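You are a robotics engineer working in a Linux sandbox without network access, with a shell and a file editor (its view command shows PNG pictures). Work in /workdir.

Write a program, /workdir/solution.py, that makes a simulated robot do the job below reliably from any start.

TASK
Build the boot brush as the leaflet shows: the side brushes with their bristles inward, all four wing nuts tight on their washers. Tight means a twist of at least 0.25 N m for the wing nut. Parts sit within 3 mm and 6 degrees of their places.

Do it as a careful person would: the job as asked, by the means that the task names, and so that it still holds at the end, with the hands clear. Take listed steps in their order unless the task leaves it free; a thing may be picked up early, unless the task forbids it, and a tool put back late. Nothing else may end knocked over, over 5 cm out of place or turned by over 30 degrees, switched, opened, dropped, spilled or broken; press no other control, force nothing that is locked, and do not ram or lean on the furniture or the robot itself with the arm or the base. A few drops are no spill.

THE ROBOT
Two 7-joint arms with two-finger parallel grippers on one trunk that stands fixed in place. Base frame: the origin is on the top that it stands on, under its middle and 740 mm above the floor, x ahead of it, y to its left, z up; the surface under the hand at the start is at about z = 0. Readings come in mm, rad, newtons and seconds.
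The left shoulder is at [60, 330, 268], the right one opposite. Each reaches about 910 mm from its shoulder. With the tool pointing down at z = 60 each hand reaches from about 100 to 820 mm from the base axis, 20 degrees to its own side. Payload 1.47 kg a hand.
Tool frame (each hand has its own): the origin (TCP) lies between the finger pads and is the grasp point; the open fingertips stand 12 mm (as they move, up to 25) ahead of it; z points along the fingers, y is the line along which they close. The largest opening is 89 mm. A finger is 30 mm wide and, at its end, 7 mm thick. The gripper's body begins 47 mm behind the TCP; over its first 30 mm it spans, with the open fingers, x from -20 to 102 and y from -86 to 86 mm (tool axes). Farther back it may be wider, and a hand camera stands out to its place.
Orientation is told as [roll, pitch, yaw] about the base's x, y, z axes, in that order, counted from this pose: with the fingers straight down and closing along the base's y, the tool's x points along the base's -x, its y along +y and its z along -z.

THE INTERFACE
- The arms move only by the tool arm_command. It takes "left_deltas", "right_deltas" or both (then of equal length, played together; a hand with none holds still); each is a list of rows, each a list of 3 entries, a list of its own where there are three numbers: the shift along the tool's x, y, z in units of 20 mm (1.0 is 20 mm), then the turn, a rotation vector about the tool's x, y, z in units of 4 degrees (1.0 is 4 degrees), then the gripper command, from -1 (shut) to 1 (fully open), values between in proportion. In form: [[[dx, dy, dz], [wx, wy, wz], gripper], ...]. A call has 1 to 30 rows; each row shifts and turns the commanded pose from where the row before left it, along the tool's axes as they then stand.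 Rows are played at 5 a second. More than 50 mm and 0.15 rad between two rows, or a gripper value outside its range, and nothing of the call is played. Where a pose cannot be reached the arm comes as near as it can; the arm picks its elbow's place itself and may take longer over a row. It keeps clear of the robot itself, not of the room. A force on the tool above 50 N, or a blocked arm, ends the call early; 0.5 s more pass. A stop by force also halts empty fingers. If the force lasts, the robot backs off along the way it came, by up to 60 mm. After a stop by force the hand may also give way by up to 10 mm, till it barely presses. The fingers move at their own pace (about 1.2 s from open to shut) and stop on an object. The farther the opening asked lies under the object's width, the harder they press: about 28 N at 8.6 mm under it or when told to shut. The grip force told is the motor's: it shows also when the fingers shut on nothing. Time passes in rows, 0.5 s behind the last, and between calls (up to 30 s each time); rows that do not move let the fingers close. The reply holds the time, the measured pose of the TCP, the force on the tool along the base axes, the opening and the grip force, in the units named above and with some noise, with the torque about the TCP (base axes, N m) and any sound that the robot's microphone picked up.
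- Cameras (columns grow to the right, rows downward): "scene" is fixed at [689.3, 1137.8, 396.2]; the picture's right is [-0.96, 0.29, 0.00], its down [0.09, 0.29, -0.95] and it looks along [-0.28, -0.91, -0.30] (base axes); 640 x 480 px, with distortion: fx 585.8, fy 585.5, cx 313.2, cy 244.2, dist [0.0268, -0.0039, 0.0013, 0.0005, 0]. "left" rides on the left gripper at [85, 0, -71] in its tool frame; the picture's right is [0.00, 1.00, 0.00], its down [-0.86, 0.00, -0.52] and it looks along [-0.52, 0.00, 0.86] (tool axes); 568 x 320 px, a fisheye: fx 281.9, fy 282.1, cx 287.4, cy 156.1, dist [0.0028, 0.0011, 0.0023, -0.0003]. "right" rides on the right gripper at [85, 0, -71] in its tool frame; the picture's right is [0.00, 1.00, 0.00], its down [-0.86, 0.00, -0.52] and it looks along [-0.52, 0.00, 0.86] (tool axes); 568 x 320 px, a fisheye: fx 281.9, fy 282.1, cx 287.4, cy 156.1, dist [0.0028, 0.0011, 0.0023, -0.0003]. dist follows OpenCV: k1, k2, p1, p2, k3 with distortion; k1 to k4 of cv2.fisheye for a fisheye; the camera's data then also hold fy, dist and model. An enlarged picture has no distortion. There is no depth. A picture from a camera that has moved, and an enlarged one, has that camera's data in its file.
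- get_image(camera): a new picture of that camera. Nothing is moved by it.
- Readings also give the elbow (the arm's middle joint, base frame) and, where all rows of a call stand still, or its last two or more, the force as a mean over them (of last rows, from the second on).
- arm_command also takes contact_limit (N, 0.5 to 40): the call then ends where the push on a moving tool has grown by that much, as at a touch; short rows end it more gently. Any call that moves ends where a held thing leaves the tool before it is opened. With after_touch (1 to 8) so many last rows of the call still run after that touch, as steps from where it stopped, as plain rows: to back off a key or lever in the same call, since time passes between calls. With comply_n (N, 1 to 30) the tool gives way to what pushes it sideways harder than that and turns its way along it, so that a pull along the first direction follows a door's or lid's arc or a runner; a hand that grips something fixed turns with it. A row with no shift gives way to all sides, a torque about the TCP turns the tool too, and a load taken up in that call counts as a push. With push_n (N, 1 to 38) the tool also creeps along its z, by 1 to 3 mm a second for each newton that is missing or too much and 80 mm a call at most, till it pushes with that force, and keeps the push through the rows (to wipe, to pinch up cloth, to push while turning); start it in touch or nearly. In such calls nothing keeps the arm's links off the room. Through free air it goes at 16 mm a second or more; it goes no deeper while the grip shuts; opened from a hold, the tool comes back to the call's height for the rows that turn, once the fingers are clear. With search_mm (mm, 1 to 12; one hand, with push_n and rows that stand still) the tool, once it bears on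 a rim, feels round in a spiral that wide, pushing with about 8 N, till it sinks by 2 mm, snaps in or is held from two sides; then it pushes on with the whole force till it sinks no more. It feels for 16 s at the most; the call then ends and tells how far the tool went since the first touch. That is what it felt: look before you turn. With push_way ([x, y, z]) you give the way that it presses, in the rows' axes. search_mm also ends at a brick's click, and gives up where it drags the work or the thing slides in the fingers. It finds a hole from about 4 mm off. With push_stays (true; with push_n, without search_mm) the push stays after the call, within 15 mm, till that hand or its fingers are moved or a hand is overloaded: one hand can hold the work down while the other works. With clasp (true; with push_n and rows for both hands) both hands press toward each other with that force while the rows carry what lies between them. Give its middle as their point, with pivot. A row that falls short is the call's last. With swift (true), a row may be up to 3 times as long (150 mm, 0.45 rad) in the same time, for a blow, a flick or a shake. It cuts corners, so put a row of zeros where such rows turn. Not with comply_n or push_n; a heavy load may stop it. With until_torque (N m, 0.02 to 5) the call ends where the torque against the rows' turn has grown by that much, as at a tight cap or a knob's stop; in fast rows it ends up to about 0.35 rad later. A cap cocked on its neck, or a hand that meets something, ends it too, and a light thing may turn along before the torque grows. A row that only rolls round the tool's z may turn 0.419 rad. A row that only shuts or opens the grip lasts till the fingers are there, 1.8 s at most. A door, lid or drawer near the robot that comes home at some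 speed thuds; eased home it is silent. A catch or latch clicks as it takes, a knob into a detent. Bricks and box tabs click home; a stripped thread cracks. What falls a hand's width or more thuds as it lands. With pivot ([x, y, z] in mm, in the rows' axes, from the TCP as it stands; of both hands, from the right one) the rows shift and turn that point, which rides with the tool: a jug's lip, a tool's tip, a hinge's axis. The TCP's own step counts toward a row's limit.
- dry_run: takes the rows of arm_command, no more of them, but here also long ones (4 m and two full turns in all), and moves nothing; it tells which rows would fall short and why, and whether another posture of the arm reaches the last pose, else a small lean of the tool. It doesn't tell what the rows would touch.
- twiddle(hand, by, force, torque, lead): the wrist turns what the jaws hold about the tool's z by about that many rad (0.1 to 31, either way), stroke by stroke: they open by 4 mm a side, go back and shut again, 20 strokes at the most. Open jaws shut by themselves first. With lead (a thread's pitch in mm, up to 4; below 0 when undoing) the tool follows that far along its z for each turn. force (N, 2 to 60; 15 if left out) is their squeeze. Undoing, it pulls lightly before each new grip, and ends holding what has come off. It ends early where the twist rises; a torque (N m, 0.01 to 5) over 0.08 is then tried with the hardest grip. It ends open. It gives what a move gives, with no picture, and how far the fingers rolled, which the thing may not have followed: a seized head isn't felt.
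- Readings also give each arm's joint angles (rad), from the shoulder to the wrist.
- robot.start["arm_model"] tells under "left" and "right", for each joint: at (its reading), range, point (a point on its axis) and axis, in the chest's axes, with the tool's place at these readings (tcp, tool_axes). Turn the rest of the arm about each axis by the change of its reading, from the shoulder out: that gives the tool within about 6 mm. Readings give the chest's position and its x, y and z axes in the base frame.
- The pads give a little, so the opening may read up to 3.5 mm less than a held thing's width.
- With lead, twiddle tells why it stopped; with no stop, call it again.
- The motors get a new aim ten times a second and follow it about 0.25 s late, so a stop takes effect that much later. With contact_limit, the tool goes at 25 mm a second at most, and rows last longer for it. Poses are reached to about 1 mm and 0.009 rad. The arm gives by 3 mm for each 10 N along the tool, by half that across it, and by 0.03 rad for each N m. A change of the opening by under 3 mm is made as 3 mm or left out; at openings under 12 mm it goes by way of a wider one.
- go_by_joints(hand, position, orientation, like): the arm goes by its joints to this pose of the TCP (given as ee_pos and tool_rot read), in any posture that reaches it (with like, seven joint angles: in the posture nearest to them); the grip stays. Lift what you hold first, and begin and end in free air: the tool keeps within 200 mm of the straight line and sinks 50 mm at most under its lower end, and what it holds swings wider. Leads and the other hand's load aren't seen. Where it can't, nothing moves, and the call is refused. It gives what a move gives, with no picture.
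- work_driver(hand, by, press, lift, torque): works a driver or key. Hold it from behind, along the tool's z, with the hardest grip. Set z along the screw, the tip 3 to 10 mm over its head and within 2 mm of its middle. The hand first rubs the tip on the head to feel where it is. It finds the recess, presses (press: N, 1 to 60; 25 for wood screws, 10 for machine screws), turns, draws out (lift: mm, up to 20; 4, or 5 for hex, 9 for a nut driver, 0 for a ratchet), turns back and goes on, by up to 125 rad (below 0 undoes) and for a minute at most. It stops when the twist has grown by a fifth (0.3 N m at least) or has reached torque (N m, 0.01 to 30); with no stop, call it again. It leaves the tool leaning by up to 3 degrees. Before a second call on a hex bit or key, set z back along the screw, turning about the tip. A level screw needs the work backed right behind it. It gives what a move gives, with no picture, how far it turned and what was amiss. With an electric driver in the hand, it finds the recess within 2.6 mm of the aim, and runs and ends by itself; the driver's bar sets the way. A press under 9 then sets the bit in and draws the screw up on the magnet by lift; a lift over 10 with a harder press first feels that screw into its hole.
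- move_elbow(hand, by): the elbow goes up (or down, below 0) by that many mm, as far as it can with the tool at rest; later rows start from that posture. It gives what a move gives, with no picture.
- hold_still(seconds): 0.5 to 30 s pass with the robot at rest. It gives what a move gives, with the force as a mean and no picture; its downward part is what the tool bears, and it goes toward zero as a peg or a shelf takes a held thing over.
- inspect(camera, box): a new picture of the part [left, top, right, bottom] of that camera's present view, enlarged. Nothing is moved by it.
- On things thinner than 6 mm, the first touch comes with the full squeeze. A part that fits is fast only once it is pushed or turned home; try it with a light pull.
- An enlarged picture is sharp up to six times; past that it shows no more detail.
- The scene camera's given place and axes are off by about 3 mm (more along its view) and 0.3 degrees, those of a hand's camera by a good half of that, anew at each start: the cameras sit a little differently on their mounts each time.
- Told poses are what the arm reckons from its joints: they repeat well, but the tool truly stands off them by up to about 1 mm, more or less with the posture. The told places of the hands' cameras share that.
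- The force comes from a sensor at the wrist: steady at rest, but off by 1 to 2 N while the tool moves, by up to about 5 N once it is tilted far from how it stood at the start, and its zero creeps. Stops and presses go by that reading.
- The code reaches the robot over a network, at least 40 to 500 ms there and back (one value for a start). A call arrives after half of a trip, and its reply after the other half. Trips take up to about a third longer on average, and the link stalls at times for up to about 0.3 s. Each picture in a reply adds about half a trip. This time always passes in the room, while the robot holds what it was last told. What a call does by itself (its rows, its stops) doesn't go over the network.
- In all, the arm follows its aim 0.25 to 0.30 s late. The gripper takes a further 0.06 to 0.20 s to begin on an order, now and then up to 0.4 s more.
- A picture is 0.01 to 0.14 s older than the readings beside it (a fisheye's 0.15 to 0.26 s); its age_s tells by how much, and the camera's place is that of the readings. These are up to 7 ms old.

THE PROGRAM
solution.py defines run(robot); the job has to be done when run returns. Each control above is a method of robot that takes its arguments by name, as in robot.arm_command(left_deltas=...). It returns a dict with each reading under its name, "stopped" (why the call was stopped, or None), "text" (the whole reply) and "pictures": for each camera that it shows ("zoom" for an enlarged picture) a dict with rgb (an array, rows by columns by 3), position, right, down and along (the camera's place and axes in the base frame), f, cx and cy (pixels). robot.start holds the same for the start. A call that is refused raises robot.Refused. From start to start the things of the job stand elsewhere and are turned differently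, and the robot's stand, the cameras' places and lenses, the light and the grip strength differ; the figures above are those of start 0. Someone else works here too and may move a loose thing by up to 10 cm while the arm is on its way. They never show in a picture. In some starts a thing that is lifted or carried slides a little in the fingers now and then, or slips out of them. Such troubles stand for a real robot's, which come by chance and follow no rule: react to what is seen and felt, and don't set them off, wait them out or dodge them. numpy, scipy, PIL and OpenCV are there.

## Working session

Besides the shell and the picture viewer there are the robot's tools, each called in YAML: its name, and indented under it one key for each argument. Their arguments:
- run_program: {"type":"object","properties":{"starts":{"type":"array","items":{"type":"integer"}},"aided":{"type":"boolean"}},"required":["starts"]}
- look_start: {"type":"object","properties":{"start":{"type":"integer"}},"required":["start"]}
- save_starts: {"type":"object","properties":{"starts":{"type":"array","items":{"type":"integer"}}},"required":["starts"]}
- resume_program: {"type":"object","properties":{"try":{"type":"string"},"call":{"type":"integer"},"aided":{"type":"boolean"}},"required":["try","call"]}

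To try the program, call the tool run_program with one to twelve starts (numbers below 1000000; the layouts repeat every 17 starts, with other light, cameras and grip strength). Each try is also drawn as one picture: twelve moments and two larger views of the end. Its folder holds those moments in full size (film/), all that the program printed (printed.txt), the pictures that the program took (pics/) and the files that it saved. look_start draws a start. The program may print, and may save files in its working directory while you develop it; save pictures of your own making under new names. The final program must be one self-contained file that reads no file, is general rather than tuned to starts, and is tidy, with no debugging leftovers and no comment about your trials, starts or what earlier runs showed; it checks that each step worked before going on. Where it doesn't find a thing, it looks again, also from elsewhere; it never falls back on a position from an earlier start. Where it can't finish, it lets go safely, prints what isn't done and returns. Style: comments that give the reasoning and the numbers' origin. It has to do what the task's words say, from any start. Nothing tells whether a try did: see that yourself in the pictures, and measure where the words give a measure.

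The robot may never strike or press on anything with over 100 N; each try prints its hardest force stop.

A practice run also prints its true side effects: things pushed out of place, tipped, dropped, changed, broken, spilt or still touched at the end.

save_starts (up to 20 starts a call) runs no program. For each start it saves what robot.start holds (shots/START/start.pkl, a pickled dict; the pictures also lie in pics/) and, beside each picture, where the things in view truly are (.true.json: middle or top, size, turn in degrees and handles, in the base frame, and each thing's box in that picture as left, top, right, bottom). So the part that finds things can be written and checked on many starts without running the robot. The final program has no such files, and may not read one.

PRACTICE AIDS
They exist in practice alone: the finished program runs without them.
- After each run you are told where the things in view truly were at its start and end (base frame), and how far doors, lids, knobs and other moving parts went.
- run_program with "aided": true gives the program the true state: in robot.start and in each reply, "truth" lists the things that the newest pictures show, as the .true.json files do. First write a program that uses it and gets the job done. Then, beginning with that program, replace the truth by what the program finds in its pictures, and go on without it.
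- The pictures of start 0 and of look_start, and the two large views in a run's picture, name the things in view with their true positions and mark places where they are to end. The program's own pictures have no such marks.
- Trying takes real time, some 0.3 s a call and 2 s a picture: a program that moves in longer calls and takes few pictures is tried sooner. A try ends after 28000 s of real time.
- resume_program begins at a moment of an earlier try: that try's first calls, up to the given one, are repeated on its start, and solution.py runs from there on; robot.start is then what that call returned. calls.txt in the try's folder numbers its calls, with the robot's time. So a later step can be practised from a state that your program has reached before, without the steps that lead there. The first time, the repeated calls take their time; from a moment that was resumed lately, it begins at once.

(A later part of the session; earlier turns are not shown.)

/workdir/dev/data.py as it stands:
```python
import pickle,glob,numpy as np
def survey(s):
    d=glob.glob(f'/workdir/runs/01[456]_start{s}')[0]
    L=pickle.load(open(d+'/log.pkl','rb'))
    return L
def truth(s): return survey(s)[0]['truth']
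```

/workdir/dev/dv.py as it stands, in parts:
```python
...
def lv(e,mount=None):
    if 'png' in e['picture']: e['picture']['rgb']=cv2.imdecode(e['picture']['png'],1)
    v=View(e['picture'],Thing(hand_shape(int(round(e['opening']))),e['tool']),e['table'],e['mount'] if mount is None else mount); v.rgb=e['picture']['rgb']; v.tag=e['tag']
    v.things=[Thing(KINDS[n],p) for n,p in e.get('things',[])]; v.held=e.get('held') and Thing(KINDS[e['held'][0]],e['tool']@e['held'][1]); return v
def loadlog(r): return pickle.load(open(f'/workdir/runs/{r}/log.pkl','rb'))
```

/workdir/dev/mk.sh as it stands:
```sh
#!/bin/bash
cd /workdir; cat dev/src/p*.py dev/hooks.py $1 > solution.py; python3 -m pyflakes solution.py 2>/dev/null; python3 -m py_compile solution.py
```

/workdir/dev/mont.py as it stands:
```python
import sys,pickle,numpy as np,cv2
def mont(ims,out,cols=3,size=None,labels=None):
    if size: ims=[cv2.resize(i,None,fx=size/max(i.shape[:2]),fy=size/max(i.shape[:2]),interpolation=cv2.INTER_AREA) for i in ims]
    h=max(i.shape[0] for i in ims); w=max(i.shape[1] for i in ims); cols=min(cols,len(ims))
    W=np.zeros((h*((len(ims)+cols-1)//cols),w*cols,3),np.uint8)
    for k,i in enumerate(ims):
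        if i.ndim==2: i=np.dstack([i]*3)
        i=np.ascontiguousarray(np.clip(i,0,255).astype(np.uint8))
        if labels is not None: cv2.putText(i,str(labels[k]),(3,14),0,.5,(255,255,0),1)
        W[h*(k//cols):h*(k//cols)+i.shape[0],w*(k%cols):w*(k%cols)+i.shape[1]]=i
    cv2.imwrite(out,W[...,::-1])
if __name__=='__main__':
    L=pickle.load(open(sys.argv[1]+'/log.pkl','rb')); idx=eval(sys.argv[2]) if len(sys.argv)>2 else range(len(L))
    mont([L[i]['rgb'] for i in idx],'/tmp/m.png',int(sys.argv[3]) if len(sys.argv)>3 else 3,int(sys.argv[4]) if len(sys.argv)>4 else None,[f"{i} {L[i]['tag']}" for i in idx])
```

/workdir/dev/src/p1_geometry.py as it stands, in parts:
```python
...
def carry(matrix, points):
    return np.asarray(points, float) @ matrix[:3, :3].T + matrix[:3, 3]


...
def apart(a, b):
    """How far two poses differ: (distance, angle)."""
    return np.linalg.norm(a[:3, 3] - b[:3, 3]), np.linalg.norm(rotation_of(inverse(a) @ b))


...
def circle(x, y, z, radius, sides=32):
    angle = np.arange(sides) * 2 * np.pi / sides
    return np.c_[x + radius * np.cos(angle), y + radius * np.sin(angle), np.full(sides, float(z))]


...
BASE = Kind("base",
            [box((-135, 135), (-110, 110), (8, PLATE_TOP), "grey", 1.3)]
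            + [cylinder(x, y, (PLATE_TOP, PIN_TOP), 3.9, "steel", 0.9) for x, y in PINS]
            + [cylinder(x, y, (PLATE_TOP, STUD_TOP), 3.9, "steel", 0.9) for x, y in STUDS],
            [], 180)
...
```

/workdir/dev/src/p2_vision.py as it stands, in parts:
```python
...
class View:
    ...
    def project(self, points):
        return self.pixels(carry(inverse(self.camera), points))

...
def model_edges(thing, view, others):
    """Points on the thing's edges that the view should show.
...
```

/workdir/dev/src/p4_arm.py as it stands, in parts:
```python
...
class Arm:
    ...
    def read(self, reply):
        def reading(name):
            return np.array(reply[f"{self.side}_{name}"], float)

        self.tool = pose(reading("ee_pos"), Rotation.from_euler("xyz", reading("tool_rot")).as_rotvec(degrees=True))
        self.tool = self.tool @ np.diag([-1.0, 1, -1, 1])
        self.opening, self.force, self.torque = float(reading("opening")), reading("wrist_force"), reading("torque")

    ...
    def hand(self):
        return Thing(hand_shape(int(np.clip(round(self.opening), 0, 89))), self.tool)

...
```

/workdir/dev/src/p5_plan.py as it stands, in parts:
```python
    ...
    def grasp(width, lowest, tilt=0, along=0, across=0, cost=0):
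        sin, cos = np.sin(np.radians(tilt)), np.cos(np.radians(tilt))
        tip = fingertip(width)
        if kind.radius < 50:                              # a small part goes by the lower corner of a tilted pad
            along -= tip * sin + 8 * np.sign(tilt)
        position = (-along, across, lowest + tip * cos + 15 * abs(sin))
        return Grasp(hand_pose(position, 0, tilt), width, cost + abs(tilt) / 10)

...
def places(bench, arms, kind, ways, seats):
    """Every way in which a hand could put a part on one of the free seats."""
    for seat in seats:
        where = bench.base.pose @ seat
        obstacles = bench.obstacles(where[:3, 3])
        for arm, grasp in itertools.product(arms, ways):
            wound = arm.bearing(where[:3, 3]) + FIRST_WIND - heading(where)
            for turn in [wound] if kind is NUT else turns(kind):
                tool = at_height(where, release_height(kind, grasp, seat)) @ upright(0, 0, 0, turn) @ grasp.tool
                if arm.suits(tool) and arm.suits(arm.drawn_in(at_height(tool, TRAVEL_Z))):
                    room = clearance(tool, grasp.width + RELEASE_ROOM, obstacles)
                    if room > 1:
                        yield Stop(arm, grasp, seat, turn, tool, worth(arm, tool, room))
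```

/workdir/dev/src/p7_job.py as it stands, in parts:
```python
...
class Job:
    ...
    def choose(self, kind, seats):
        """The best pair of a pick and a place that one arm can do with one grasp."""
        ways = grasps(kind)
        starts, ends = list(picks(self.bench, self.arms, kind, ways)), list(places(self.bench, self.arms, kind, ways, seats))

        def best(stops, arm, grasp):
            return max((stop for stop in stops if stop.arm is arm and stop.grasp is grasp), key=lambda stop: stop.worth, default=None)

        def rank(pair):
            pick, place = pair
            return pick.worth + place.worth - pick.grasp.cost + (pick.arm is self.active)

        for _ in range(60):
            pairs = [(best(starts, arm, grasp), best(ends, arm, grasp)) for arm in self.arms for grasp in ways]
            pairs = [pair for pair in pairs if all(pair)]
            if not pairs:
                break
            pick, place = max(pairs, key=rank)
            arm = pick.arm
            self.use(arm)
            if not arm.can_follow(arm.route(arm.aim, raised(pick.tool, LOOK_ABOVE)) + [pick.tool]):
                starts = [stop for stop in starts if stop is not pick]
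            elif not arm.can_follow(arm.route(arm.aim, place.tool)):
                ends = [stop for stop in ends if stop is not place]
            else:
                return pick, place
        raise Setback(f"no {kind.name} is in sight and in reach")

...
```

```bash
cd /workdir; python3 - <<'E'
p='dev/src/p7_job.py'; s=open(p).read()
old=s[s.index('        def best(stops'):s.index('            if not pairs:')]
new='''        def best(stops):
            """For each arm, grasp and part or seat, the best turn of the hand."""
            return {(stop.arm, id(stop.grasp), id(stop.target)): stop for stop in sorted(stops, key=lambda stop: stop.worth)}.values()

        def rank(pair):
            """Short ways also keep each side's seats for the parts that only its arm reaches."""
            pick, place = pair
            return pick.worth + place.worth - pick.grasp.cost - apart(pick.tool, place.tool)[0] / 40 + (pick.arm is self.active)

        for _ in range(80):
            pairs = [(pick, place) for pick, place in itertools.product(best(starts), best(ends))
                     if pick.arm is place.arm and pick.grasp is place.grasp]
'''
s=s.replace(old,new); open(p,'w').write(s)
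p='dev/src/p5_plan.py'; s=open(p).read()
s=s.replace("                    if room > 1:\n                        yield","                    if room > 0:\n                        yield"); open(p,'w').write(s)
E
dev/mk.sh
```

```text
(no output)
```

run_program:
  starts: [18,19]

```text
start 18: the program ran to its end; ended at 823 s after 438 calls; force stops 0; side effects: none; picture: runs/019_start18/film.png
truly, at the start (base frame, mm): boot brush base middle [407.0, 230.0, 66.0], turned -135.0 degrees; sole brush middle [471.0, 441.0, 22.0], turned -131.0 degrees; mud scraper middle [558.0, 473.0, 20.0], turned -133.0 degrees; side brush middle [706.0, 322.0, 25.0], turned 51.0 degrees; sole brush middle [247.0, 106.0, 22.0], turned -131.0 degrees; mud scraper middle [189.0, 68.0, 20.0], turned -139.0 degrees; side brush middle [303.0, -79.0, 25.0], turned 48.0 degrees; green spacer middle [606.0, 211.0, 18.0], turned -127.0 degrees; thick washer middle [589.0, 574.0, 4.0], turned -113.0 degrees; green spacer middle [533.0, 343.0, 18.0], turned -123.0 degrees; thick washer middle [609.0, 502.0, 4.0], turned -117.0 degrees; green spacer middle [313.0, 34.0, 18.0], turned -146.0 degrees; thick washer middle [99.0, 114.0, 4.0], turned -155.0 degrees; green spacer middle [248.0, -17.0, 18.0], turned -131.0 degrees; thick washer middle [130.0, 58.0, 4.0], turned -146.0 degrees; wing nut middle [685.0, 491.0, 11.0], turned -153.0 degrees
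truly, at the end (base frame, mm): boot brush base middle [406.0, 230.0, 66.0], turned -135.0 degrees; sole brush middle [432.0, 255.0, 44.0], turned -135.0 degrees; mud scraper middle [477.0, 301.0, 42.0], turned -135.0 degrees; side brush middle [461.0, 176.0, 83.0], turned 45.0 degrees; sole brush middle [381.0, 205.0, 44.0], turned -135.0 degrees; mud scraper middle [336.0, 159.0, 42.0], turned -135.0 degrees; side brush middle [352.0, 285.0, 83.0], turned -135.0 degrees; green spacer middle [538.0, 232.0, 40.0], turned 174.0 degrees; thick washer middle [589.0, 574.0, 4.0], turned -113.0 degrees; green spacer middle [408.0, 362.0, 40.0], turned -81.0 degrees; thick washer middle [409.0, 362.0, 112.0], turned -103.0 degrees; green spacer middle [404.0, 98.0, 40.0], turned -143.0 degrees; thick washer middle [274.0, 227.0, 112.0], turned -104.0 degrees; green spacer middle [274.0, 228.0, 40.0], turned -119.0 degrees; thick washer middle [128.0, 60.0, 4.0], turned -146.0 degrees; wing nut middle [685.0, 491.0, 11.0], turned -153.0 degrees
Trying again: the washer does not go onto its seat.
Traceback (most recent call last):
  File "solution.py", line 1319, in run
    try: _run(_Rob(robot))
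         ~~~~^^^^^^^^^^^^^
  File "solution.py", line 1258, in run
    job.build()
    ~~~~~~~~~^^
  File "solution.py", line 1244, in build
    seat = self.fit_one(kind, free)
  File "solution.py", line 1205, in fit_one
    pick, place = self.choose(kind, seats)
                  ~~~~~~~~~~~^^^^^^^^^^^^^
  File "solution.py", line 1303, in g
    r=f(s,*a,**k)
  File "solution.py", line 1087, in choose
    starts, ends = list(picks(self.bench, self.arms, kind, ways)), list(places(self.bench, self.arms, kind, ways, seats))
                   ~~~~^^^^^^^^^^^^^^^^^^^^^^^^^^^^^^^^^^^^^^^^^^
  File "solution.py", line 902, in picks
    yield Stop(arm, grasp, thing, turn, tool, worth(arm, tool, room) + 5 * thing.score)
                                                                           ^^^^^^^^^^^
AttributeError: 'Thing' object has no attribute 'score'

start 19: the program ran to its end; ended at 449 s after 306 calls; force stops 0; side effects: none; picture: runs/019_start19/film.png
truly, at the start (base frame, mm): boot brush base middle [386.0, 257.0, 66.0], turned -142.0 degrees; sole brush middle [507.0, 426.0, 22.0], turned -133.0 degrees; mud scraper middle [573.0, 465.0, 20.0], turned -133.0 degrees; side brush middle [717.0, 356.0, 25.0], turned 43.0 degrees; sole brush middle [242.0, 111.0, 22.0], turned -143.0 degrees; mud scraper middle [160.0, 83.0, 20.0], turned -132.0 degrees; side brush middle [332.0, -87.0, 25.0], turned 41.0 degrees; green spacer middle [562.0, 184.0, 18.0], turned -131.0 degrees; thick washer middle [460.0, 540.0, 4.0], turned -100.0 degrees; green spacer middle [622.0, 347.0, 18.0], turned -156.0 degrees; thick washer middle [584.0, 537.0, 4.0], turned -102.0 degrees; green spacer middle [434.0, 45.0, 18.0], turned -137.0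 degrees; thick washer middle [55.0, 90.0, 4.0], turned -164.0 degrees; green spacer middle [282.0, -36.0, 18.0], turned -123.0 degrees; thick washer middle [149.0, 172.0, 4.0], turned -162.0 degrees; wing nut middle [669.0, 485.0, 11.0], turned -133.0 degrees
truly, at the end (base frame, mm): boot brush base middle [386.0, 257.0, 66.0], turned -142.0 degrees; sole brush middle [415.0, 279.0, 44.0], turned -142.0 degrees; mud scraper middle [465.0, 318.0, 42.0], turned -142.0 degrees; side brush middle [717.0, 356.0, 25.0], turned 43.0 degrees; sole brush middle [358.0, 235.0, 44.0], turned -142.0 degrees; mud scraper middle [308.0, 195.0, 42.0], turned -142.0 degrees; side brush middle [332.0, -87.0, 25.0], turned 41.0 degrees; green spacer middle [517.0, 244.0, 40.0], turned -152.0 degrees; thick washer middle [460.0, 540.0, 4.0], turned -100.0 degrees; green spacer middle [403.0, 388.0, 40.0], turned -117.0 degrees; thick washer middle [584.0, 537.0, 4.0], turned -102.0 degrees; green spacer middle [369.0, 125.0, 40.0], turned -161.0 degrees; thick washer middle [55.0, 90.0, 4.0], turned -164.0 degrees; green spacer middle [282.0, -34.0, 18.0], turned -137.0 degrees; thick washer middle [149.0, 172.0, 4.0], turned -162.0 degrees; wing nut middle [669.0, 485.0, 11.0], turned -133.0 degrees
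Trying again: the spacer does not go onto its seat.
Traceback (most recent call last):
  File "solution.py", line 1319, in run
    try: _run(_Rob(robot))
         ~~~~^^^^^^^^^^^^^
  File "solution.py", line 1258, in run
    job.build()
    ~~~~~~~~~^^
  File "solution.py", line 1244, in build
    seat = self.fit_one(kind, free)
  File "solution.py", line 1205, in fit_one
    pick, place = self.choose(kind, seats)
                  ~~~~~~~~~~~^^^^^^^^^^^^^
  File "solution.py", line 1303, in g
    r=f(s,*a,**k)
  File "solution.py", line 1087, in choose
    starts, ends = list(picks(self.bench, self.arms, kind, ways)), list(places(self.bench, self.arms, kind, ways, seats))
                   ~~~~^^^^^^^^^^^^^^^^^^^^^^^^^^^^^^^^^^^^^^^^^^
  File "solution.py", line 902, in picks
    yield Stop(arm, grasp, thing, turn, tool, worth(arm, tool, room) + 5 * thing.score)
                                                                           ^^^^^^^^^^^
AttributeError: 'Thing' object has no attribute 'score'
```

```bash
cd /workdir; wc -l solution.py; cut -c1-230 runs/019_start18/trace.txt | grep -v '^ \|^Trace' | head -190
```

```text
1321 solution.py
[22 45s] mount left [-0.47 -0.87  2.4  -0.03  0.    0.08] 5 base [406.42 229.49] 45.0
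[48 94s] mount right [ 0.38  1.55 -5.11  0.09 -0.02 -0.29] 5 base [405.68 229.22] 45.1
[54 106s] survey [('scr', 558, 473, 0.95), ('sid', 718, 311, 0.93), ('win', 686, 491, 0.76), ('was', 609, 502, 0.85), ('was', 588, 574, 0.85), ('sol', 472, 441, 0.82), ('spa', 607, 211, 0.91), ('spa', 534, 343, 0.9), ('win', 705, 
[56 106s] ===== sole brush right pick [247. 106.  29.] wind 252 tilt -0 worth 9.9 g [ 0.    0.   29.34] seat [-36.   0.] wind 256 worth 9.9
[61 119s]   settled [-0.52  0.63 -0.16] [0.29 0.   0.17]
[62 123s]   sink [75.  4.] False at [247.1 105.4  29.5] e [ 0.46  0.57 -0.46] [0.24 0.24 0.18] F [0.2 0.3 0. ] T [-0.03  0.02  0.  ] op 66.0
[65 128s]   taken [-0.36  0.   29.5 ] at [248.  104.5  89.8] e [-0.81  0.48 -0.76] [0.13 0.24 0.18] F [ 0.   0.2 -1.4] T [-0.02 -0.01  0.  ] op 54.0
[67 132s]   fit sight #18 sole brush [-1.33  0.02  2.1 ] [ 0.02 -0.28  0.16] 1.00 [0.9 0. ]
[67 132s]   fit sight #18 base [0.16 0.21 0.31] [0.   0.   0.06] 0.98 [0.99 1.  ]
[71 139s]   settled [-0.27  0.07  0.1 ] [-0.02 -0.16 -0.15]
[72 141s]   sink [9.  8.  1.5] False at [380.8 203.4  56.8] e [-0.05  0.24 -0.37] [-0.08 -0.07 -0.19] F [ 0.5  0.5 -1.3] T [-0.02  0.03 -0.02] op 54.0
[73 142s]   sink [ 4.1 10. ] False at [380.9 203.3  52.6] e [-0.19  0.24 -0.26] [ 0.04 -0.07 -0.19] F [ 0.1  0.1 -1. ] T [-0.01  0.01  0.  ] op 54.0
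[74 145s]    stop: stopped in row 5 (right hand): the force on the tool changed by as much as was asked; the commanded pose now lies on the row's line, as far along as the tool got []
[74 145s]   sink [5.4 4.  1.5] True at [381.1 204.   51.6] e [-0.  0.  0.] [0. 0. 0.] F [-0.5 -0.3  0.7] T [-0.13 -0.03 -0.03] op 54.0
[78 150s]   fit confirm #19 sole brush [-0.55  0.18  1.99] [-0.08  0.12  0.41] 1.00 [0.91 0.01]
[81 157s] ===== sole brush left pick [472. 441.  29.] wind 124 tilt 0 worth 10.0 g [ 0.    0.   29.34] seat [36.  0.] wind 147 worth 1.5
[86 168s]   settled [ 0.16  0.6  -0.56] [0.23 0.17 0.03]
[87 172s]   sink [75.  4.] False at [470.8 439.7  29.2] e [ 1.49  1.   -0.51] [0.07 0.25 0.08] F [ 0.  -0.4 -0.2] T [ 0.06 -0.01 -0.01] op 66.0
[90 177s]   taken [-0.51  0.   29.6 ] at [470.7 440.6  89.9] e [ 0.82  0.39 -1.21] [-0.28  0.37 -0.04] F [ 0.1 -0.3 -1.4] T [ 0.05  0.   -0.01] op 54.0
[92 181s]   fit sight #22 sole brush [-0.46 -0.1   1.67] [-0.16 -0.17  0.07] 0.82 [0.91 0.01]
[92 181s]   fit sight #22 base [ 0.41 -0.14  0.77] [-0.   -0.   -0.17] 1.00 [0.98 1.  ]
[96 188s]   settled [ 0.   -0.22 -0.5 ] [ 0.16 -0.05  0.05]
[97 190s]   sink [9.  8.  1.5] False at [432.1 255.   57.8] e [ 1.92 -0.41 -1.76] [ 0.03  0.04 -0.17] F [ 0.  -0.4 -1.4] T [ 0.05 -0.02 -0.01] op 54.0
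[98 192s]   sink [ 4.1 10. ] False at [431.8 255.   54. ] e [ 1.71 -0.2  -2.06] [ 0.03  0.04 -0.17] F [-0.1 -0.3 -1.2] T [ 0.05 -0.03 -0.01] op 54.0
[99 193s]    stop: stopped in row 4 (left hand): the force on the tool changed by as much as was asked; the commanded pose now lies on the row's line, as far along as the tool got []
[99 193s]   sink [5.8 4.  1.5] True at [432.1 255.1  51.4] e [0. 0. 0.] [ 0.  0. -0.] F [ 0.1 -0.5 -0.5] T [-0.01 -0.07 -0.04] op 54.0
[103 199s]   fit confirm #23 sole brush [-0.72 -0.45  1.75] [0.13 0.2  0.1 ] 1.00 [0.87 0.03]
[105 199s] ===== scraper left pick [188.  66.  43.] wind 195 tilt 10 worth 10.0 g [ 0.    0.   43.09] seat [-100.    0.] wind 167 worth 10.0
[110 211s]   settled [-0.91  0.72 -0.37] [-0.05 -0.03 -0.38]
[111 215s]   sink [75.  4.] False at [188.1  68.4  43.7] e [-0.39  0.23 -1.47] [-0.24  0.09 -0.2 ] F [ 0.3 -0.5 -0.2] T [ 0.06  0.03 -0.01] op 18.0
[114 220s]   taken [-6.68  0.   43.4 ] at [187.7  69.1 103.6] e [-1.18  0.07 -1.51] [-0.24  0.09 -0.2 ] F [ 0.2 -0.1 -1.8] T [-0.01  0.01 -0.02] op 6.0
[116 223s]   fit sight #26 scraper [ 0.46 -0.06  1.19] [ 0.    0.13 -0.02] 1.00 [0.99 0.01]
[116 223s]   fit sight #26 base [ 0.61 -0.07  0.6 ] [-0.    0.   -0.08] 1.00 [0.92 0.78]
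[120 230s]   settled [0.29 0.11 0.27] [-0.02 -0.36  0.11]
[121 233s]   sink [9.  8.  1.5] False at [336.2 159.2  72.3] e [ 0.09  0.31 -0.46] [-0.35  0.09  0.1 ] F [ 0.2  0.2 -1.6] T [-0.04  0.01 -0.02] op 6.0
[122 234s]   sink [ 4. 10.] False at [336.2 159.3  68.2] e [ 0.    0.24 -0.35] [-0.35  0.09  0.1 ] F [ 0.3  0.  -1.2] T [ 0.    0.04 -0.02] op 6.0
[123 236s]    stop: stopped in row 3 (left hand): the force on the tool changed by as much as was asked; the commanded pose now lies on the row's line, as far along as the tool got []
[123 236s]   sink [5.4 4.  1.5] True at [336.1 159.3  66.3] e [0. 0. 0.] [ 0. -0.  0.] F [-0.3  0.2 -0.5] T [-0.01 -0.01  0.  ] op 6.0
[127 242s]   fit confirm #27 scraper [-0.77 -0.16  0.82] [0.04 0.14 0.06] 1.00 [0.99 0.26]
[129 242s] ===== scraper left pick [558. 473.  43.] wind 121 tilt 10 worth 10.0 g [ 0.    0.   43.09] seat [100.   0.] wind 139 worth 10.0
[134 254s]   settled [ 0.09  0.23 -0.4 ] [ 0.15  0.08 -0.19]
[135 259s]   sink [75.  4.] False at [557.1 473.7  43.2] e [-1.65  0.56 -0.69] [0.15 0.14 0.05] F [ 0.2 -0.1 -0.5] T [ 0.01  0.01 -0.01] op 18.5
[138 263s]   taken [-6.38  0.   42.84] at [557.  473.9 103.1] e [-1.87  0.48 -0.63] [0.15 0.14 0.05] F [ 0.1 -0.1 -1.8] T [-0.01 -0.02 -0.02] op 6.0
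[140 267s]   fit sight #30 scraper [0.38 0.04 1.29] [0.01 0.12 0.04] 1.00 [1.   0.01]
[140 267s]   fit sight #30 base [-0.37 -0.49  0.66] [-0.    0.    0.29] 1.00 [0.92 0.78]
[143 272s]   settled [-0.01  0.29 -0.23] [ 0.   -0.09 -0.07]
[144 275s]   sink [9.  8.  1.5] False at [476.7 300.8  71.6] e [-0.7  -0.1  -0.56] [ 0.   -0.07 -0.11] F [-0.1  0.  -1.4] T [-0.01 -0.03 -0.01] op 6.0
[145 276s]   sink [ 3.9 10. ] False at [475.9 301.2  67.6] e [-1.55  0.18 -0.63] [ 0.    0.05 -0.11] F [ 0.5 -0.2 -1.2] T [-0.04 -0.04 -0.02] op 6.0
[146 278s]    stop: stopped in row 4 (left hand): the force on the tool changed by as much as was asked; the commanded pose now lies on the row's line, as far along as the tool got []
[146 278s]   sink [5.4 4.  1.5] True at [476.  301.3  65.3] e [0. 0. 0.] [-0.  0.  0.] F [ 0.   0.6 -0.3] T [-0.1  -0.05 -0.01] op 6.0
[150 284s]   fit confirm #31 scraper [0.17 0.23 0.65] [-0.04 -0.14  0.02] 1.00 [1.   0.22]
[152 284s] ===== spacer left pick [607. 211.  49.] wind 216 tilt -0 worth 10.0 g [ 0.   0.  49.3] seat [ 95. -92.] wind 147 worth 2.7
[157 297s]   settled [ 0.22  0.13 -0.  ] [-0.17  0.17  0.1 ]
[158 301s]   sink [75.  4.] False at [605.3 210.9  49. ] e [0.1  0.12 0.44] [-0.21  0.13  0.23] F [ 0.   0.2 -0.3] T [-0.04 -0.02  0.01] op 31.7
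[161 306s]   taken [-0.03  0.   49.2 ] at [605.3 210.8 109.4] e [0.06 0.21 0.04] [ 0.02 -0.27  0.23] F [-0.2 -0.3 -0.1] T [ 0.04 -0.04 -0.01] op 19.7
[163 310s]   fit sight #34 spacer [0.42 0.19 0.61] [ 0.27  0.98 -0.01] 1.00 [0.97 0.4 ]
[163 310s]   fit sight #34 base [-0.31  0.24  0.65] [ 0.    0.   -0.18] 0.88 [0.85 0.67]
[167 317s]   settled [ 0.49  0.68 -0.58] [-0.15 -0.34  0.32]
[168 319s]   sink [9.  8.  1.5] False at [539.3 230.7 175.8] e [-0.08  0.22  0.26] [-0.13 -0.09  0.13] F [-0.6  0.  -0.4] T [ 0.   -0.1  -0.01] op 19.7
[169 324s]   sink [81.6 10. ] False at [539.4 231.   94. ] e [-0.22 -0.06  0.49] [-0.13 -0.09  0.13] F [ 0.   0.2 -0.6] T [-0.07 -0.02  0.  ] op 19.2
[170 326s]   sink [2.8 4.  1.5] False at [539.5 231.2  91.9] e [-0.3  -0.28 -0.19] [-0.13 -0.09  0.13] F [-0.3  0.2 -0.6] T [-0.05 -0.08  0.  ] op 19.2
[174 332s]   fit confirm #35 spacer [-0.35  0.35  0.29] [0.35 0.58 0.03] 0.93 [0.85 0.2 ]
[176 332s] ===== spacer left pick [314.  34.  49.] wind 180 tilt 0 worth 10.0 g [ 0.   0.  49.3] seat [-95. -92.] wind 169 worth 2.7
[181 343s]   settled [ 0.25 -0.07 -0.5 ] [ 0.23 -0.   -0.17]
[182 348s]   sink [75.  4.] False at [312.5  33.8  49.3] e [ 0.11 -0.25  1.05] [ 0.35  0.   -0.13] F [-0.3  0.3 -0.4] T [-0.05 -0.04 -0.01] op 31.9
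[185 352s]   taken [-0.22  0.   49.5 ] at [312.4  34.3 109.7] e [-0.34 -0.49  0.65] [ 0.35  0.   -0.13] F [-0.2 -0.4 -0.8] T [ 0.06 -0.04  0.  ] op 19.9
[187 355s]   fit sight #38 spacer [ 0.17 -0.19  0.43] [-0.18  1.    0.  ] 1.00 [0.97 0.37]
[187 355s]   fit sight #38 base [0.65 0.57 0.13] [ 0.   -0.   -0.04] 0.88 [0.82 0.7 ]
[191 362s]   settled [-0.62 -0.5   0.6 ] [-0.21  0.19  0.33]
[192 364s]   sink [9.  8.  1.5] False at [405.3  97.7 175.3] e [-0.06 -0.77  0.25] [0.04 0.07 0.06] F [-0.2  0.1 -0.7] T [-0.02 -0.04 -0.01] op 19.9
[193 369s]   sink [81.1 10. ] False at [404.8  97.3  93.6] e [-0.12 -0.14  0.85] [ 0.04 -0.05  0.06] F [-0.3  0.4 -0.4] T [-0.06 -0.06 -0.01] op 19.9
[194 370s]   sink [2.4 4.  1.5] False at [404.8  97.1  91.4] e [0.02 0.   0.64] [ 0.04 -0.05  0.06] F [-0.3  0.5 -0.4] T [-0.07 -0.05  0.  ] op 19.9
[198 376s]   fit confirm #39 spacer [-1.68 -0.05  1.37] [ 0.29  0.63 -0.  ] 0.95 [0.92 0.2 ]
[200 376s] ===== spacer left pick [534. 343.  49.] wind 181 tilt 0 worth 10.0 g [ 0.   0.  49.3] seat [95. 92.] wind 220 worth 2.7
[203 385s]   settled [-0.15 -0.11  0.4 ] [-0.    0.11  0.03]
[204 389s]   sink [75.  4.] False at [532.9 342.9  48.4] e [0.04 0.09 0.9 ] [-0.    0.11  0.03] F [-0.6  0.   0.1] T [ 0.   -0.09  0.  ] op 31.7
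[207 394s]   taken [-0.24  0.   48.7 ] at [533.1 342.7 109.2] e [0.23 0.3  0.1 ] [-0.    0.11  0.03] F [-0.3  0.2 -0.9] T [-0.03 -0.05  0.  ] op 19.9
[209 397s]   fit sight #42 spacer [ 0.26 -0.03  0.49] [-0.27  0.91  0.01] 1.00 [0.97 0.45]
[209 397s]   fit sight #42 base [-1.35 -0.59 -0.97] [0.   0.   0.05] 0.99 [0.86 0.99]
[212 402s]   settled [-0.17  0.01  0.54] [-0.24 -0.06  0.  ]
[213 405s]   sink [9.  8.  1.5] False at [408.4 362.1 172.9] e [-0.28 -0.03  1.22] [-0.25  0.06 -0.05] F [ 0.   0.1 -0.4] T [-0.01 -0.01 -0.01] op 19.9
[214 410s]   sink [80.7 10. ] False at [408.7 362.3  93.7] e [ 0.04  0.05 -0.26] [-0.25  0.12 -0.05] F [-0.3  0.  -0.6] T [ 0.   -0.06  0.  ] op 19.9
[215 411s]   sink [4.5 4.  1.5] False at [408.7 361.8  89.1] e [-0.31  0.4  -0.12] [-0.25  0.12 -0.05] F [-0.4  0.8  0.3] T [-0.04 -0.06 -0.01] op 19.9
[219 417s]   fit confirm #43 spacer [-0.95  0.31  0.89] [ 0.1   0.38 -0.01] 0.94 [0.89 0.07]
[221 417s] ===== spacer left pick [247. -17.  49.] wind 180 tilt 0 worth 10.0 g [ 0.   0.  49.3] seat [-95.  92.] wind 161 worth 2.7
[226 430s]   settled [ 0.83  0.26 -0.3 ] [-0.11  0.11 -0.09]
[227 435s]   sink [75.  4.] False at [247.  -17.3  49.6] e [1.17 0.32 0.61] [ 0.05 -0.01 -0.17] F [ 0.  -0.1  0.1] T [ 0.01 -0.01  0.  ] op 32.4
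[230 439s]   taken [-0.79  0.   49.8 ] at [246.6 -16.5 109.6] e [0.28 0.3  0.61] [ 0.05 -0.01 -0.17] F [-0.2  0.1 -1. ] T [-0.03 -0.04 -0.01] op 19.2
[232 443s]   fit sight #46 spacer [ 0.59 -0.06  0.16] [0.03 1.   0.01] 1.00 [0.98 0.88]
[232 443s]   fit sight #46 base [ 1.56  0.47 -0.39] [-0.   -0.    0.03] 1.00 [0.88 0.99]
[235 448s]   settled [ 0.25 -0.15  0.41] [ 0.15 -0.09  0.17]
[236 451s]   sink [9.  8.  1.5] False at [276.4 225.7 178.9] e [ 1.29  0.74 -2.77] [ 0.18 -0.34 -0.16] F [-2.6  0.8  6.2] T [0.07 0.15 0.  ] op 19.2
[238 453s]   fit sight #47 spacer [ 0.45  0.02 -0.23] [ 0.01 -0.36 -0.  ] 1.00 [0.97 0.89]
[238 453s]   fit sight #47 base [-0.36 -0.61 -0.3 ] [-0.    0.   -0.05] 1.00 [0.88 0.99]
[242 460s]   settled [ 0.29 -0.27 -0.55] [-0.03  0.24  0.18]
[243 462s]   sink [9.  8.  1.5] False at [276.  225.6 178.5] e [ 0.53  0.19 -1.95] [-0.12 -0.07  0.02] F [-2.7  1.1  5.4] T [ 0.07  0.14 -0.01] op 19.2
[245 464s]   fit sight #48 spacer [ 0.45  0.01 -0.05] [-0.03 -0.66 -0.  ] 1.00 [0.98 0.88]
[245 464s]   fit sight #48 base [-0.11  0.1  -0.28] [-0.   -0.   -0.01] 1.00 [0.88 0.99]
[249 471s]   settled [0.4  0.15 1.04] [-0.29  0.16 -0.45]
[250 474s]   sink [9.  8.  1.5] False at [274.4 226.6 174.9] e [0.4  0.54 0.82] [ 0.02  0.13 -0.17] F [-0.3  0.1 -0.5] T [-0.02 -0.05 -0.01] op 19.2
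[251 478s]   sink [80.3 10. ] False at [274.5 226.9  95.2] e [0.26 0.26 0.27] [ 0.02  0.14 -0.29] F [ 0.3 -0.1 -0.5] T [ 0.04 -0.01  0.  ] op 19.2
[252 480s]    stop: stopped in row 4 (left hand): the force on the tool changed by as much as was asked; the commanded pose now lies on the row's line, as far along as the tool got []
[252 480s]   sink [3.6 4.  1.5] True at [274.5 226.9  93.5] e [0. 0. 0.] [-0.  0.  0.] F [ 0.   0.1 -0.8] T [0.03 0.   0.  ] op 19.2
[256 486s]   fit confirm #49 spacer [ 0.82  0.11 -0.29] [ 0.21  0.3  -0.02] 0.95 [0.89 0.32]
[258 486s] ===== side brush left pick [721. 337.  37.] wind 231 tilt -0 worth 10.0 g [22.   14.5  37.16] seat [  0. -92.] wind 244 worth 10.0
[263 498s]   settled [-0.34  0.21 -0.34] [0.23 0.   0.13]
[264 503s]   sink [75.  4.] False at [720.7 338.2  37.3] e [ 1.14 -1.04 -1.11] [ 0.23  0.08 -0.01] F [-0.7 -0.2 -0.3] T [ 0.04 -0.11  0.  ] op 66.7
[267 508s]   taken [-22.2  14.5  37.3] at [720.5 337.7  97.8] e [ 0.62 -0.88 -1.61] [ 0.    0.2  -0.01] F [-0.5 -0.2 -2.6] T [ 0.07 -0.11 -0.01] op 54.7
[269 512s]   fit sight #52 side brush [-0.28 -0.19  1.81] [-0.26  0.02  0.13] 1.00 [0.97 0.4 ]
[269 512s]   fit sight #52 base [-0.43  0.28  0.37] [-0.    0.    0.14] 0.99 [0.89 0.97]
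[273 518s]   settled [0.75 0.52 0.03] [ 0.03 -0.03 -0.18]
[274 521s]   sink [9.  8.  1.5] False at [477.3 191.1 162.4] e [ 0.57 -0.33 -1.1 ] [ 0.06 -0.06 -0.43] F [-0.5  0.1 -2.4] T [ 0.02 -0.11  0.  ] op 54.7
[275 525s]   sink [65.5 10. ] False at [477.5 191.2  96.2] e [ 0.79 -0.25 -0.37] [ 0.06 -0.06 -0.43] F [-0.1 -0.1 -2.5] T [ 0.05 -0.05  0.  ] op 54.7
[276 527s]    stop: stopped in row 5 (left hand): the force on the tool changed by as much as was asked; the commanded pose now lies on the row's line, as far along as the tool got []
[276 527s]   sink [4.8 4.  1.5] True at [477.7 191.2  95.5] e [-0.  0.  0.] [-0. -0.  0.] F [ 0.  -0.2 -2.5] T [ 0.08 -0.05  0.  ] op 54.7
[280 532s]   fit confirm #53 side brush [ 1.02 -0.16  1.24] [-0.4  -0.15  0.02] 0.94 [0.95 0.53]
[282 532s] ===== side brush left pick [318. -64.  37.] wind 285 tilt 0 worth 9.8 g [22.   14.5  37.16] seat [ 0. 92.] wind 58 worth 9.6
[286 542s]   settled [0.34 0.33 0.26] [-0.  0.  0.]
[287 546s]   sink [75.  4.] False at [317.4 -63.2  36.7] e [-0.26 -0.13  0.57] [-0.    0.    0.01] F [-0.6 -0.2 -0.1] T [ 0.01 -0.09  0.  ] op 67.7
[290 551s]   taken [-22.15  14.5   36.76] at [317.1 -63.1  97. ] e [-0.38 -0.42  0.27] [-0.    0.11  0.01] F [-0.9 -0.2 -2.8] T [ 0.07 -0.16 -0.01] op 54.7
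[293 560s]   fit sight #56 side brush [ 0.32 -0.14  1.57] [-0.15 -0.24  0.01] 1.00 [0.94 0.42]
[293 560s]   fit sight #56 base [ 0.18 -0.78  0.14] [-0.   -0.    0.11] 1.00 [0.53 0.82]
[297 566s]   settled [ 0.11 -0.1   0.08] [ 0.02  0.12 -0.03]
[298 569s]   sink [9.  8.  1.5] False at [336.2 268.5 161.1] e [0.01 0.91 1.5 ] [ 0.21 -0.19 -0.07] F [-0.4 -0.1 -2.6] T [-0.03 -0.03 -0.01] op 54.7
[299 571s]    stop: stopped in row 7 (left hand): the force on the tool changed by as much as was asked; the commanded pose now lies on the row's line, as far along as the tool got []
[299 571s]   sink [64.8 10. ] True at [337.  268.4 140. ] e [ 0. -0. -0.] [-0.  0.  0.] F [-0.2  0.2 -2.7] T [ 0.09 -0.22 -0.01] op 54.7
[301 580s]    stop: stopped in row 4 (left hand): the force on the tool changed by as much as was asked; the commanded pose now lies on the row's line, as far along as the tool got []
[301 580s]   sink [49.1  4.   1.5] True at [336.5 268.5  94. ] e [-0. -0. -0.] [-0. -0. -0.] F [-0.2  0.3 -2.3] T [-0.08 -0.01  0.  ] op 54.7
[305 586s]   fit confirm #57 side brush [-0.63  0.16  0.97] [-0.3  -0.41 -0.32] 0.94 [0.94 0.53]
[307 586s] ===== washer left pick [ 98. 115.  28.] wind 185 tilt -0 worth 10.0 g [ 0.    0.   27.75] seat [-95.  92.] wind 176 worth 10.0
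[312 597s]   settled [0.62 1.   0.05] [ 0.17 -0.11  0.21]
[313 601s]   sink [75.  4.] False at [ 98.5 114.5  27.6] e [-0.22 -0.44  0.15] [0.29 0.01 0.13] F [-0.5 -0.2 -0.4] T [ 0.02 -0.08  0.  ] op 36.5
[316 606s]   taken [ 0.13  0.   27.7 ] at [ 98.1 114.7  88.1] e [-0.51 -0.11 -0.35] [-0.05  0.01  0.13] F [-0.5  0.  -0.4] T [-0.03 -0.09 -0.01] op 23.5
[318 610s]   fit sight #60 washer [-0.31 -0.01  0.75] [ 0.04 -0.71 -0.01] 0.99 [0.87 0.51]
[318 610s]   fit sight #60 base [0.86 0.07 0.13] [-0.   0.  -0.1] 1.00 [0.56 0.99]
[322 617s]   settled [-0.27 -0.73  0.68] [-0.21 -0.13  0.21]
[323 619s]   sink [9.  8.  1.5] False at [276.1 227.7 156.5] e [ 1.61 -0.72 -2.99] [-0.18 -0.13  0.14] F [-2.5  1.   6.2] T [ 0.03 -0.04 -0.01] op 23.3
[325 622s]   fit sight #61 washer [-1.18  0.08  2.42] [ 0.05 -3.26  0.  ] 0.98 [0.88 0.52]
[325 622s]   fit sight #61 base [-0.3   0.26  0.2 ] [-0.   -0.   -0.01] 1.00 [0.55 0.98]
[328 627s]   settled [ 0.16 -0.14  0.29] [0.03 0.04 0.02]
[329 629s]   sink [9.  8.  1.5] False at [272.1 228.6 150.8] e [ 0.35 -0.18  0.43] [-0.12 -0.05  0.16] F [-0.2  0.1 -0.3] T [-0.05 -0.08 -0.01] op 23.3
[330 631s]   sink [15.2 10. ] False at [272.4 228.2 137. ] e [ 0.91  0.02 -0.96] [-0.    0.01  0.16] F [-1.6  0.3  2.9] T [-0.01 -0.05 -0.01] op 23.3
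[331 633s]    stop: stopped in row 3 (left hand): the force on the tool changed by as much as was asked; the commanded pose now lies on the row's line, as far along as the tool got []
[331 633s]   sink [6.9 4.  1.5] True at [272.3 228.2 136.6] e [0. 0. 0.] [0. 0. 0.] F [-0.3 -0.1 -0.3] T [ 0.   -0.07  0.  ] op 23.3
[333 636s]   fit sight #62 washer [ 0.16 -0.08  0.21] [ 0.04 -2.15 -0.  ] 1.00 [0.88 0.6 ]
[333 636s]   fit sight #62 base [-0.4  -0.09  0.19] [-0.    0.   -0.12] 1.00 [0.53 0.98]
[335 640s]   settled [-0.11  0.25 -0.39] [-0.1   0.01 -0.21]
[336 642s]   sink [9.  8.  1.5] False at [270.9 229.5 152.5] e [ 1.54 -0.38 -1.82] [ 0.01  0.47 -0.21] F [ 4.  -1.3  1. ] T [-0.04 -0.22  0.  ] op 23.3
[338 644s]   fit sight #63 washer [ 0.13  0.   -0.93] [ 0.1  -1.61  0.01] 1.00 [0.88 0.8 ]
[338 644s]   fit sight #63 base [0.39 0.08 0.11] [-0.   -0.    0.06] 1.00 [0.52 0.99]
[341 650s]   settled [-0.01 -0.34 -0.26] [ 0.07  0.07 -0.06]
[342 652s]    stop: stopped in row 6 (left hand): the force on the tool changed by as much as was asked; the commanded pose now lies on the row's line, as far along as the tool got []
[342 652s]   sink [9.  8.  1.5] True at [272.  229.1 157.3] e [ 0.  0. -0.] [0. 0. 0.] F [-0.3  0.2  0.3] T [-0.04 -0.02 -0.01] op 22.8
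[344 654s]   fit sight #64 washer [ 0.5  -0.   -0.77] [ 0.1  -0.59  0.01] 1.00 [0.87 0.99]
[344 654s]   fit sight #64 base [-0.32  0.34  0.19] [-0.   -0.   -0.04] 1.00 [0.51 0.98]
[348 661s]   settled [-0.35 -0.57  0.61] [ 0.04 -0.    0.22]
[349 663s]   sink [9.  8.  1.5] False at [270.1 228.9 152.3] e [-0.07 -0.2  -0.18] [ 0.34 -0.21  0.1 ] F [0.1 3.4 1.1] T [ 0.06 -0.05  0.01] op 22.8
[350 665s]   sink [15.5 10. ] False at [270.1 229.1 136.6] e [-0.19 -0.37 -0.04] [ 0.08 -0.09 -0.07] F [1.4 3.9 1.3] T [ 0.09 -0.13  0.02] op 22.8
[351 667s]    stop: stopped in row 3 (left hand): the force on the tool changed by as much as was asked; the commanded pose now lies on the row's line, as far along as the tool got []
[351 667s]   sink [5.3 4.  1.5] True at [270.1 229.  135.4] e [-0. -0. -0.] [-0.  0. -0.] F [0.  0.3 0.7] T [ 0.02 -0.07  0.  ] op 22.8
[355 672s]   fit confirm #65 washer [-0.41  0.91  1.09] [ 0.03 -0.2   0.01] 1.00 [0.96 0.36]
[357 672s] ===== washer left pick [610. 502.  28.] wind 178 tilt 0 worth 10.0 g [ 0.    0.   27.75] seat [95. 92.] wind 205 worth 10.0
[362 684s]   settled [ 0.43 -0.12 -0.05] [-0.12 -0.4  -0.22]
[363 688s]   sink [75.  4.] False at [608.4 500.3  27.6] e [-0.54  1.74 -0.48] [ 0.09 -0.24 -0.16] F [-0.6  0.1 -0.4] T [-0.03 -0.11 -0.01] op 35.5
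[366 692s]   taken [ 0.47  0.   28.  ] at [608.  500.7  88.2] e [-0.82  1.26 -1.08] [-0.09 -0.07 -0.05] F [-0.5 -0.2 -0.5] T [ 0.02 -0.09 -0.01] op 23.5
[368 696s]   fit sight #68 washer [ 0.08 -0.05  1.36] [-0.02 -0.63  0.  ] 0.99 [0.87 0.49]
[368 696s]   fit sight #68 base [-0.77  0.07 -0.32] [-0.    0.   -0.21] 1.00 [0.62 1.  ]
[372 703s]   settled [ 0.36  0.07 -0.29] [0.02 0.06 0.11]
[373 706s]   sink [9.  8.  1.5] False at [407.7 361.3 152.3] e [-0.28  1.01 -0.03] [0.16 0.11 0.03] F [-0.6 -0.2  0. ] T [ 0.03 -0.11 -0.01] op 23.5
[374 707s]   sink [15. 10.] False at [407.8 361.4 137.8] e [-0.14  0.97 -0.52] [0.16 0.11 0.03] F [-0.2 -0.5 -0.1] T [ 0.07 -0.03 -0.01] op 23.5
[375 709s]    stop: stopped in row 4 (left hand): the force on the tool changed by as much as was asked; the commanded pose now lies on the row's line, as far along as the tool got []
[375 709s]   sink [6.  4.  1.5] True at [408.3 361.2 135.7] e [ 0. -0.  0.] [-0. -0. -0.] F [-0.1  0.   0.4] T [-0.02 -0.04 -0.02] op 23.5
[379 715s]   fit confirm #69 washer [-0.96  0.33  1.89] [-0.05 -0.33 -0.  ] 0.95 [0.97 0.2 ]
[381 715s] ===== washer left pick [130.  58.  28.] wind 181 tilt 0 worth 10.0 g [ 0.    0.   27.75] seat [-95. -92.] wind 184 worth 10.0
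[386 728s]   settled [-0.18 -0.32  0.05] [ 0.   -0.   -0.08]
[387 732s]   sink [75.  4.] False at [129.3  57.8  27.4] e [ 0.44  0.89 -0.42] [ 0.   -0.   -0.19] F [-0.3  0.2  0.1] T [-0.03 -0.06  0.  ] op 36.0
[390 736s]   taken [-0.42  0.   27.5 ] at [129.4  58.5  88.5] e [-0.21  0.62 -1.52] [ 0.   -0.   -0.19] F [-0.8  0.1 -0.5] T [-0.01 -0.12 -0.01] op 22.8
[392 740s]   fit sight #72 washer [-0.35 -0.    1.21] [ 0.   -0.61 -0.01] 1.00 [0.94 0.51]
[392 740s]   fit sight #72 base [ 0.51  4.03 -0.56] [ 0.   -0.    0.11] 0.93 [0.48 0.99]
[396 747s]   settled [ 0.01 -0.33  0.03] [-0.06  0.08 -0.4 ]
[397 749s]    stop: stopped in row 6 (left hand): the force on the tool changed by as much as was asked; the commanded pose now lies on the row's line, as far along as the tool got []
[397 749s]   sink [9.  8.  1.5] True at [401.4 100.4 158.4] e [0. 0. 0.] [ 0. -0. -0.] F [-0.1  0.   0.3] T [ 0.03 -0.03  0.  ] op 22.8
[399 751s]   fit sight #73 washer [-0.05  0.03  0.09] [ 0.02 -0.11 -0.  ] 1.00 [0.95 0.48]
[399 751s]   fit sight #73 base [-0.29  0.17 -0.85] [ 0.   -0.    0.06] 0.95 [0.42 0.93]
[402 757s]   settled [-0.43 -0.21 -0.16] [-0.14 -0.03  0.18]
[403 759s]    stop: stopped in row 6 (left hand): the force on the tool changed by as much as was asked; the commanded pose now lies on the row's line, as far along as the tool got []
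[403 759s]   sink [9.  8.  1.5] True at [401.4  99.7 158.8] e [ 0. -0.  0.] [-0. -0.  0.] F [-0.6 -0.2  0.3] T [ 0.03 -0.08 -0.01] op 22.8
[405 761s]   fit sight #74 washer [ 0.01 -0.02 -0.  ] [ 0.05  0.07 -0.01] 1.00 [0.95 0.46]
[405 761s]   fit sight #74 base [-0.07 -0.48 -0.83] [ 0.   -0.   -0.16] 0.93 [0.41 0.97]
[409 768s]   settled [ 0.34  0.41 -0.03] [ 0.22 -0.01  0.14]
```

```bash
cd /workdir; cat > dev/show.py <<'E'
exec(open('/workdir/dev/dv.py').read())
L=loadlog(sys.argv[1]); ims=[]; idx=eval(sys.argv[2]); nxt=len(sys.argv)>5
for i in idx:
    v=lv(L[i]); w=lv(L[min(i+1,len(L)-1)]) if nxt else v
    th=w.things+([v.held] if v.held else [])
    im=v.rgb.copy()
    for t in th:
        Pp,_,c=model_edges(t,v,[o for o in th if o is not t])
        for q in v.project(carry(t.pose,Pp)): cv2.circle(im,tuple(q.round().astype(int)),1 if t.kind is BASE else 0,(255,0,255) if t.kind is BASE else (255,255,0),-1)
    ims.append(im)
mont(ims,'/tmp/m.png',int(sys.argv[3]) if len(sys.argv)>3 else 3,int(sys.argv[4]) if len(sys.argv)>4 and int(sys.argv[4]) else None,[f"{i} {L[i]['tag']}" for i in idx])
E
python3 dev/show.py 019_start18 '[34,46,60,72,52,56]' 3 0 next; grep -n "spacer\|base\|sink \[9" runs/019_start19/trace.txt | cut -c1-170 | tail -32
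```

```text
74:[183 269s]   sink [9.  8.  1.5] False at [517.6 243.4 176.4] e [0.17 0.03 1.39] [-0.4   0.05  0.1 ] F [-0.2 -0.2  0.4] T [0.05 0.03 0.01] op 19.2
77:[189 279s]   fit confirm #38 spacer [-0.09  0.88  1.1 ] [ 0.38  0.63 -0.03] 0.96 [0.9  0.06]
78:[191 279s] ===== spacer left pick [434.  46.  49.] wind 187 tilt 0 worth 10.0 g [ 0.   0.  49.3] seat [-95. -92.] wind 162 worth 2.7
82:[202 297s]   fit sight #41 spacer [ 0.89 -0.22 -0.16] [-0.13  0.74 -0.01] 1.00 [0.95 0.3 ]
83:[202 297s]   fit sight #41 base [ 0.    1.63 -0.59] [-0.    0.   -0.11] 0.99 [0.87 0.69]
85:[207 304s]   sink [9.  8.  1.5] False at [368.5 125.8 175. ] e [ 0.55 -1.05  1.63] [-0.37 -0.16  0.14] F [-0.4 -0.3  0.6] T [ 0.05 -0.05  0.  ] op 19.2
88:[213 314s]   fit confirm #42 spacer [-1.56  0.12  1.51] [0.23 0.69 0.  ] 0.96 [0.92 0.06]
89:[215 314s] ===== spacer left pick [621. 347.  49.] wind 156 tilt 0 worth 10.0 g [ 0.   0.  49.3] seat [95. 92.] wind 209 worth 2.7
93:[226 333s]   fit sight #45 spacer [ 0.81 -0.17 -0.18] [0.09 0.99 0.01] 0.89 [0.91 0.25]
94:[226 333s]   fit sight #45 base [ 0.13 -1.1  -0.1 ] [0.   0.   0.02] 1.00 [0.86 0.98]
96:[231 340s]   sink [9.  8.  1.5] False at [404.3 388.5 175. ] e [0.56 0.88 2.22] [ 0.44  0.04 -0.12] F [ 0.1 -0.1  0.4] T [0.02 0.03 0.01] op 19.5
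99:[237 350s]   fit confirm #46 spacer [ 0.34 -0.65  1.11] [0.05 0.07 0.  ] 0.95 [0.89 0.04]
100:[239 350s] ===== spacer left pick [281. -36.  49.] wind 176 tilt 0 worth 10.0 g [ 0.   0.  49.3] seat [-95.  92.] wind 146 worth 2.7
104:[250 370s]   fit sight #49 spacer [ 1.4  -0.09 -1.16] [0.15 0.97 0.02] 1.00 [0.97 0.87]
105:[250 370s]   fit sight #49 base [ 0.13  0.27 -0.12] [-0.   -0.   -0.08] 1.00 [0.89 0.99]
107:[255 377s]   sink [9.  8.  1.5] False at [255.9 267.9 175.6] e [ 1.36 -0.81  3.06] [-0.09 -0.28 -0.13] F [ 0.  -0.2  0.3] T [0.03 0.02 0.01] op 19.5
112:[259 383s]   fit sight #50 spacer [ 2.96 -0.07 -0.62] [-0.11 -1.74  0.01] 1.00 [0.97 0.53]
113:[259 383s]   fit sight #50 base [ 0.   -0.05 -0.27] [-0.    0.    0.08] 1.00 [0.89 0.99]
115:[264 390s]   sink [9.  8.  1.5] False at [256.5 266.9 178.8] e [ 0.06 -0.49 -1.53] [-0.15  0.09  0.03] F [-1.2  0.2  3.7] T [0.02 0.08 0.01] op 19.2
116:[266 392s]   fit sight #51 spacer [ 0.26 -0.   -0.06] [-0.   -0.78  0.01] 1.00 [0.97 0.87]
117:[266 392s]   fit sight #51 base [-0.35 -0.13 -0.04] [-0.    0.   -0.05] 1.00 [0.87 0.99]
119:[271 398s]   sink [9.  8.  1.5] False at [255.2 268.3 178. ] e [-0.05 -0.46 -0.  ] [ 0.25  0.11 -0.11] F [-0.1 -0.1  0.5] T [0.03 0.01 0.  ] op 19.2
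124:[275 404s]   fit sight #52 spacer [ 1.76  0.03 -0.36] [-0.09 -1.76 -0.  ] 1.00 [0.98 0.85]
125:[275 404s]   fit sight #52 base [ 0.46  0.06 -0.12] [-0.    0.    0.03] 1.00 [0.86 0.99]
127:[280 411s]   sink [9.  8.  1.5] False at [257.  265.2 179. ] e [ 1.2   0.18 -0.72] [-0.43  0.26 -0.03] F [-0.1 -0.7  2.9] T [0.09 0.01 0.01] op 19.2
132:[284 415s]   fit sight #53 spacer [ 3.07  0.24 -1.08] [ 0.16 -3.16  0.  ] 1.00 [0.98 0.84]
133:[284 415s]   fit sight #53 base [-0.79 -0.23 -0.09] [-0.    0.   -0.09] 1.00 [0.84 0.99]
135:[289 422s]   sink [9.  8.  1.5] False at [255.1 266.1 179.8] e [-0.7   0.11 -0.41] [ 0.48 -0.28 -0.  ] F [ 0.2 -0.3  0.3] T [0.05 0.05 0.01] op 19.2
140:[293 426s]   fit sight #54 spacer [ 1.34 -0.08 -0.15] [ 0.02 -2.44  0.02] 1.00 [0.98 0.81]
141:[293 426s]   fit sight #54 base [ 0.87  0.55 -0.03] [0.  0.  0.1] 1.00 [0.84 0.99]
143:[298 433s]   sink [9.  8.  1.5] False at [257.5 268.9 179.1] e [-0.08  0.2   0.09] [-0.25  0.11  0.3 ] F [0.2 0.  0.6] T [0.02 0.05 0.  ] op 19.2
148:[301 438s] PRINT Trying again: the spacer does not go onto its seat.
```

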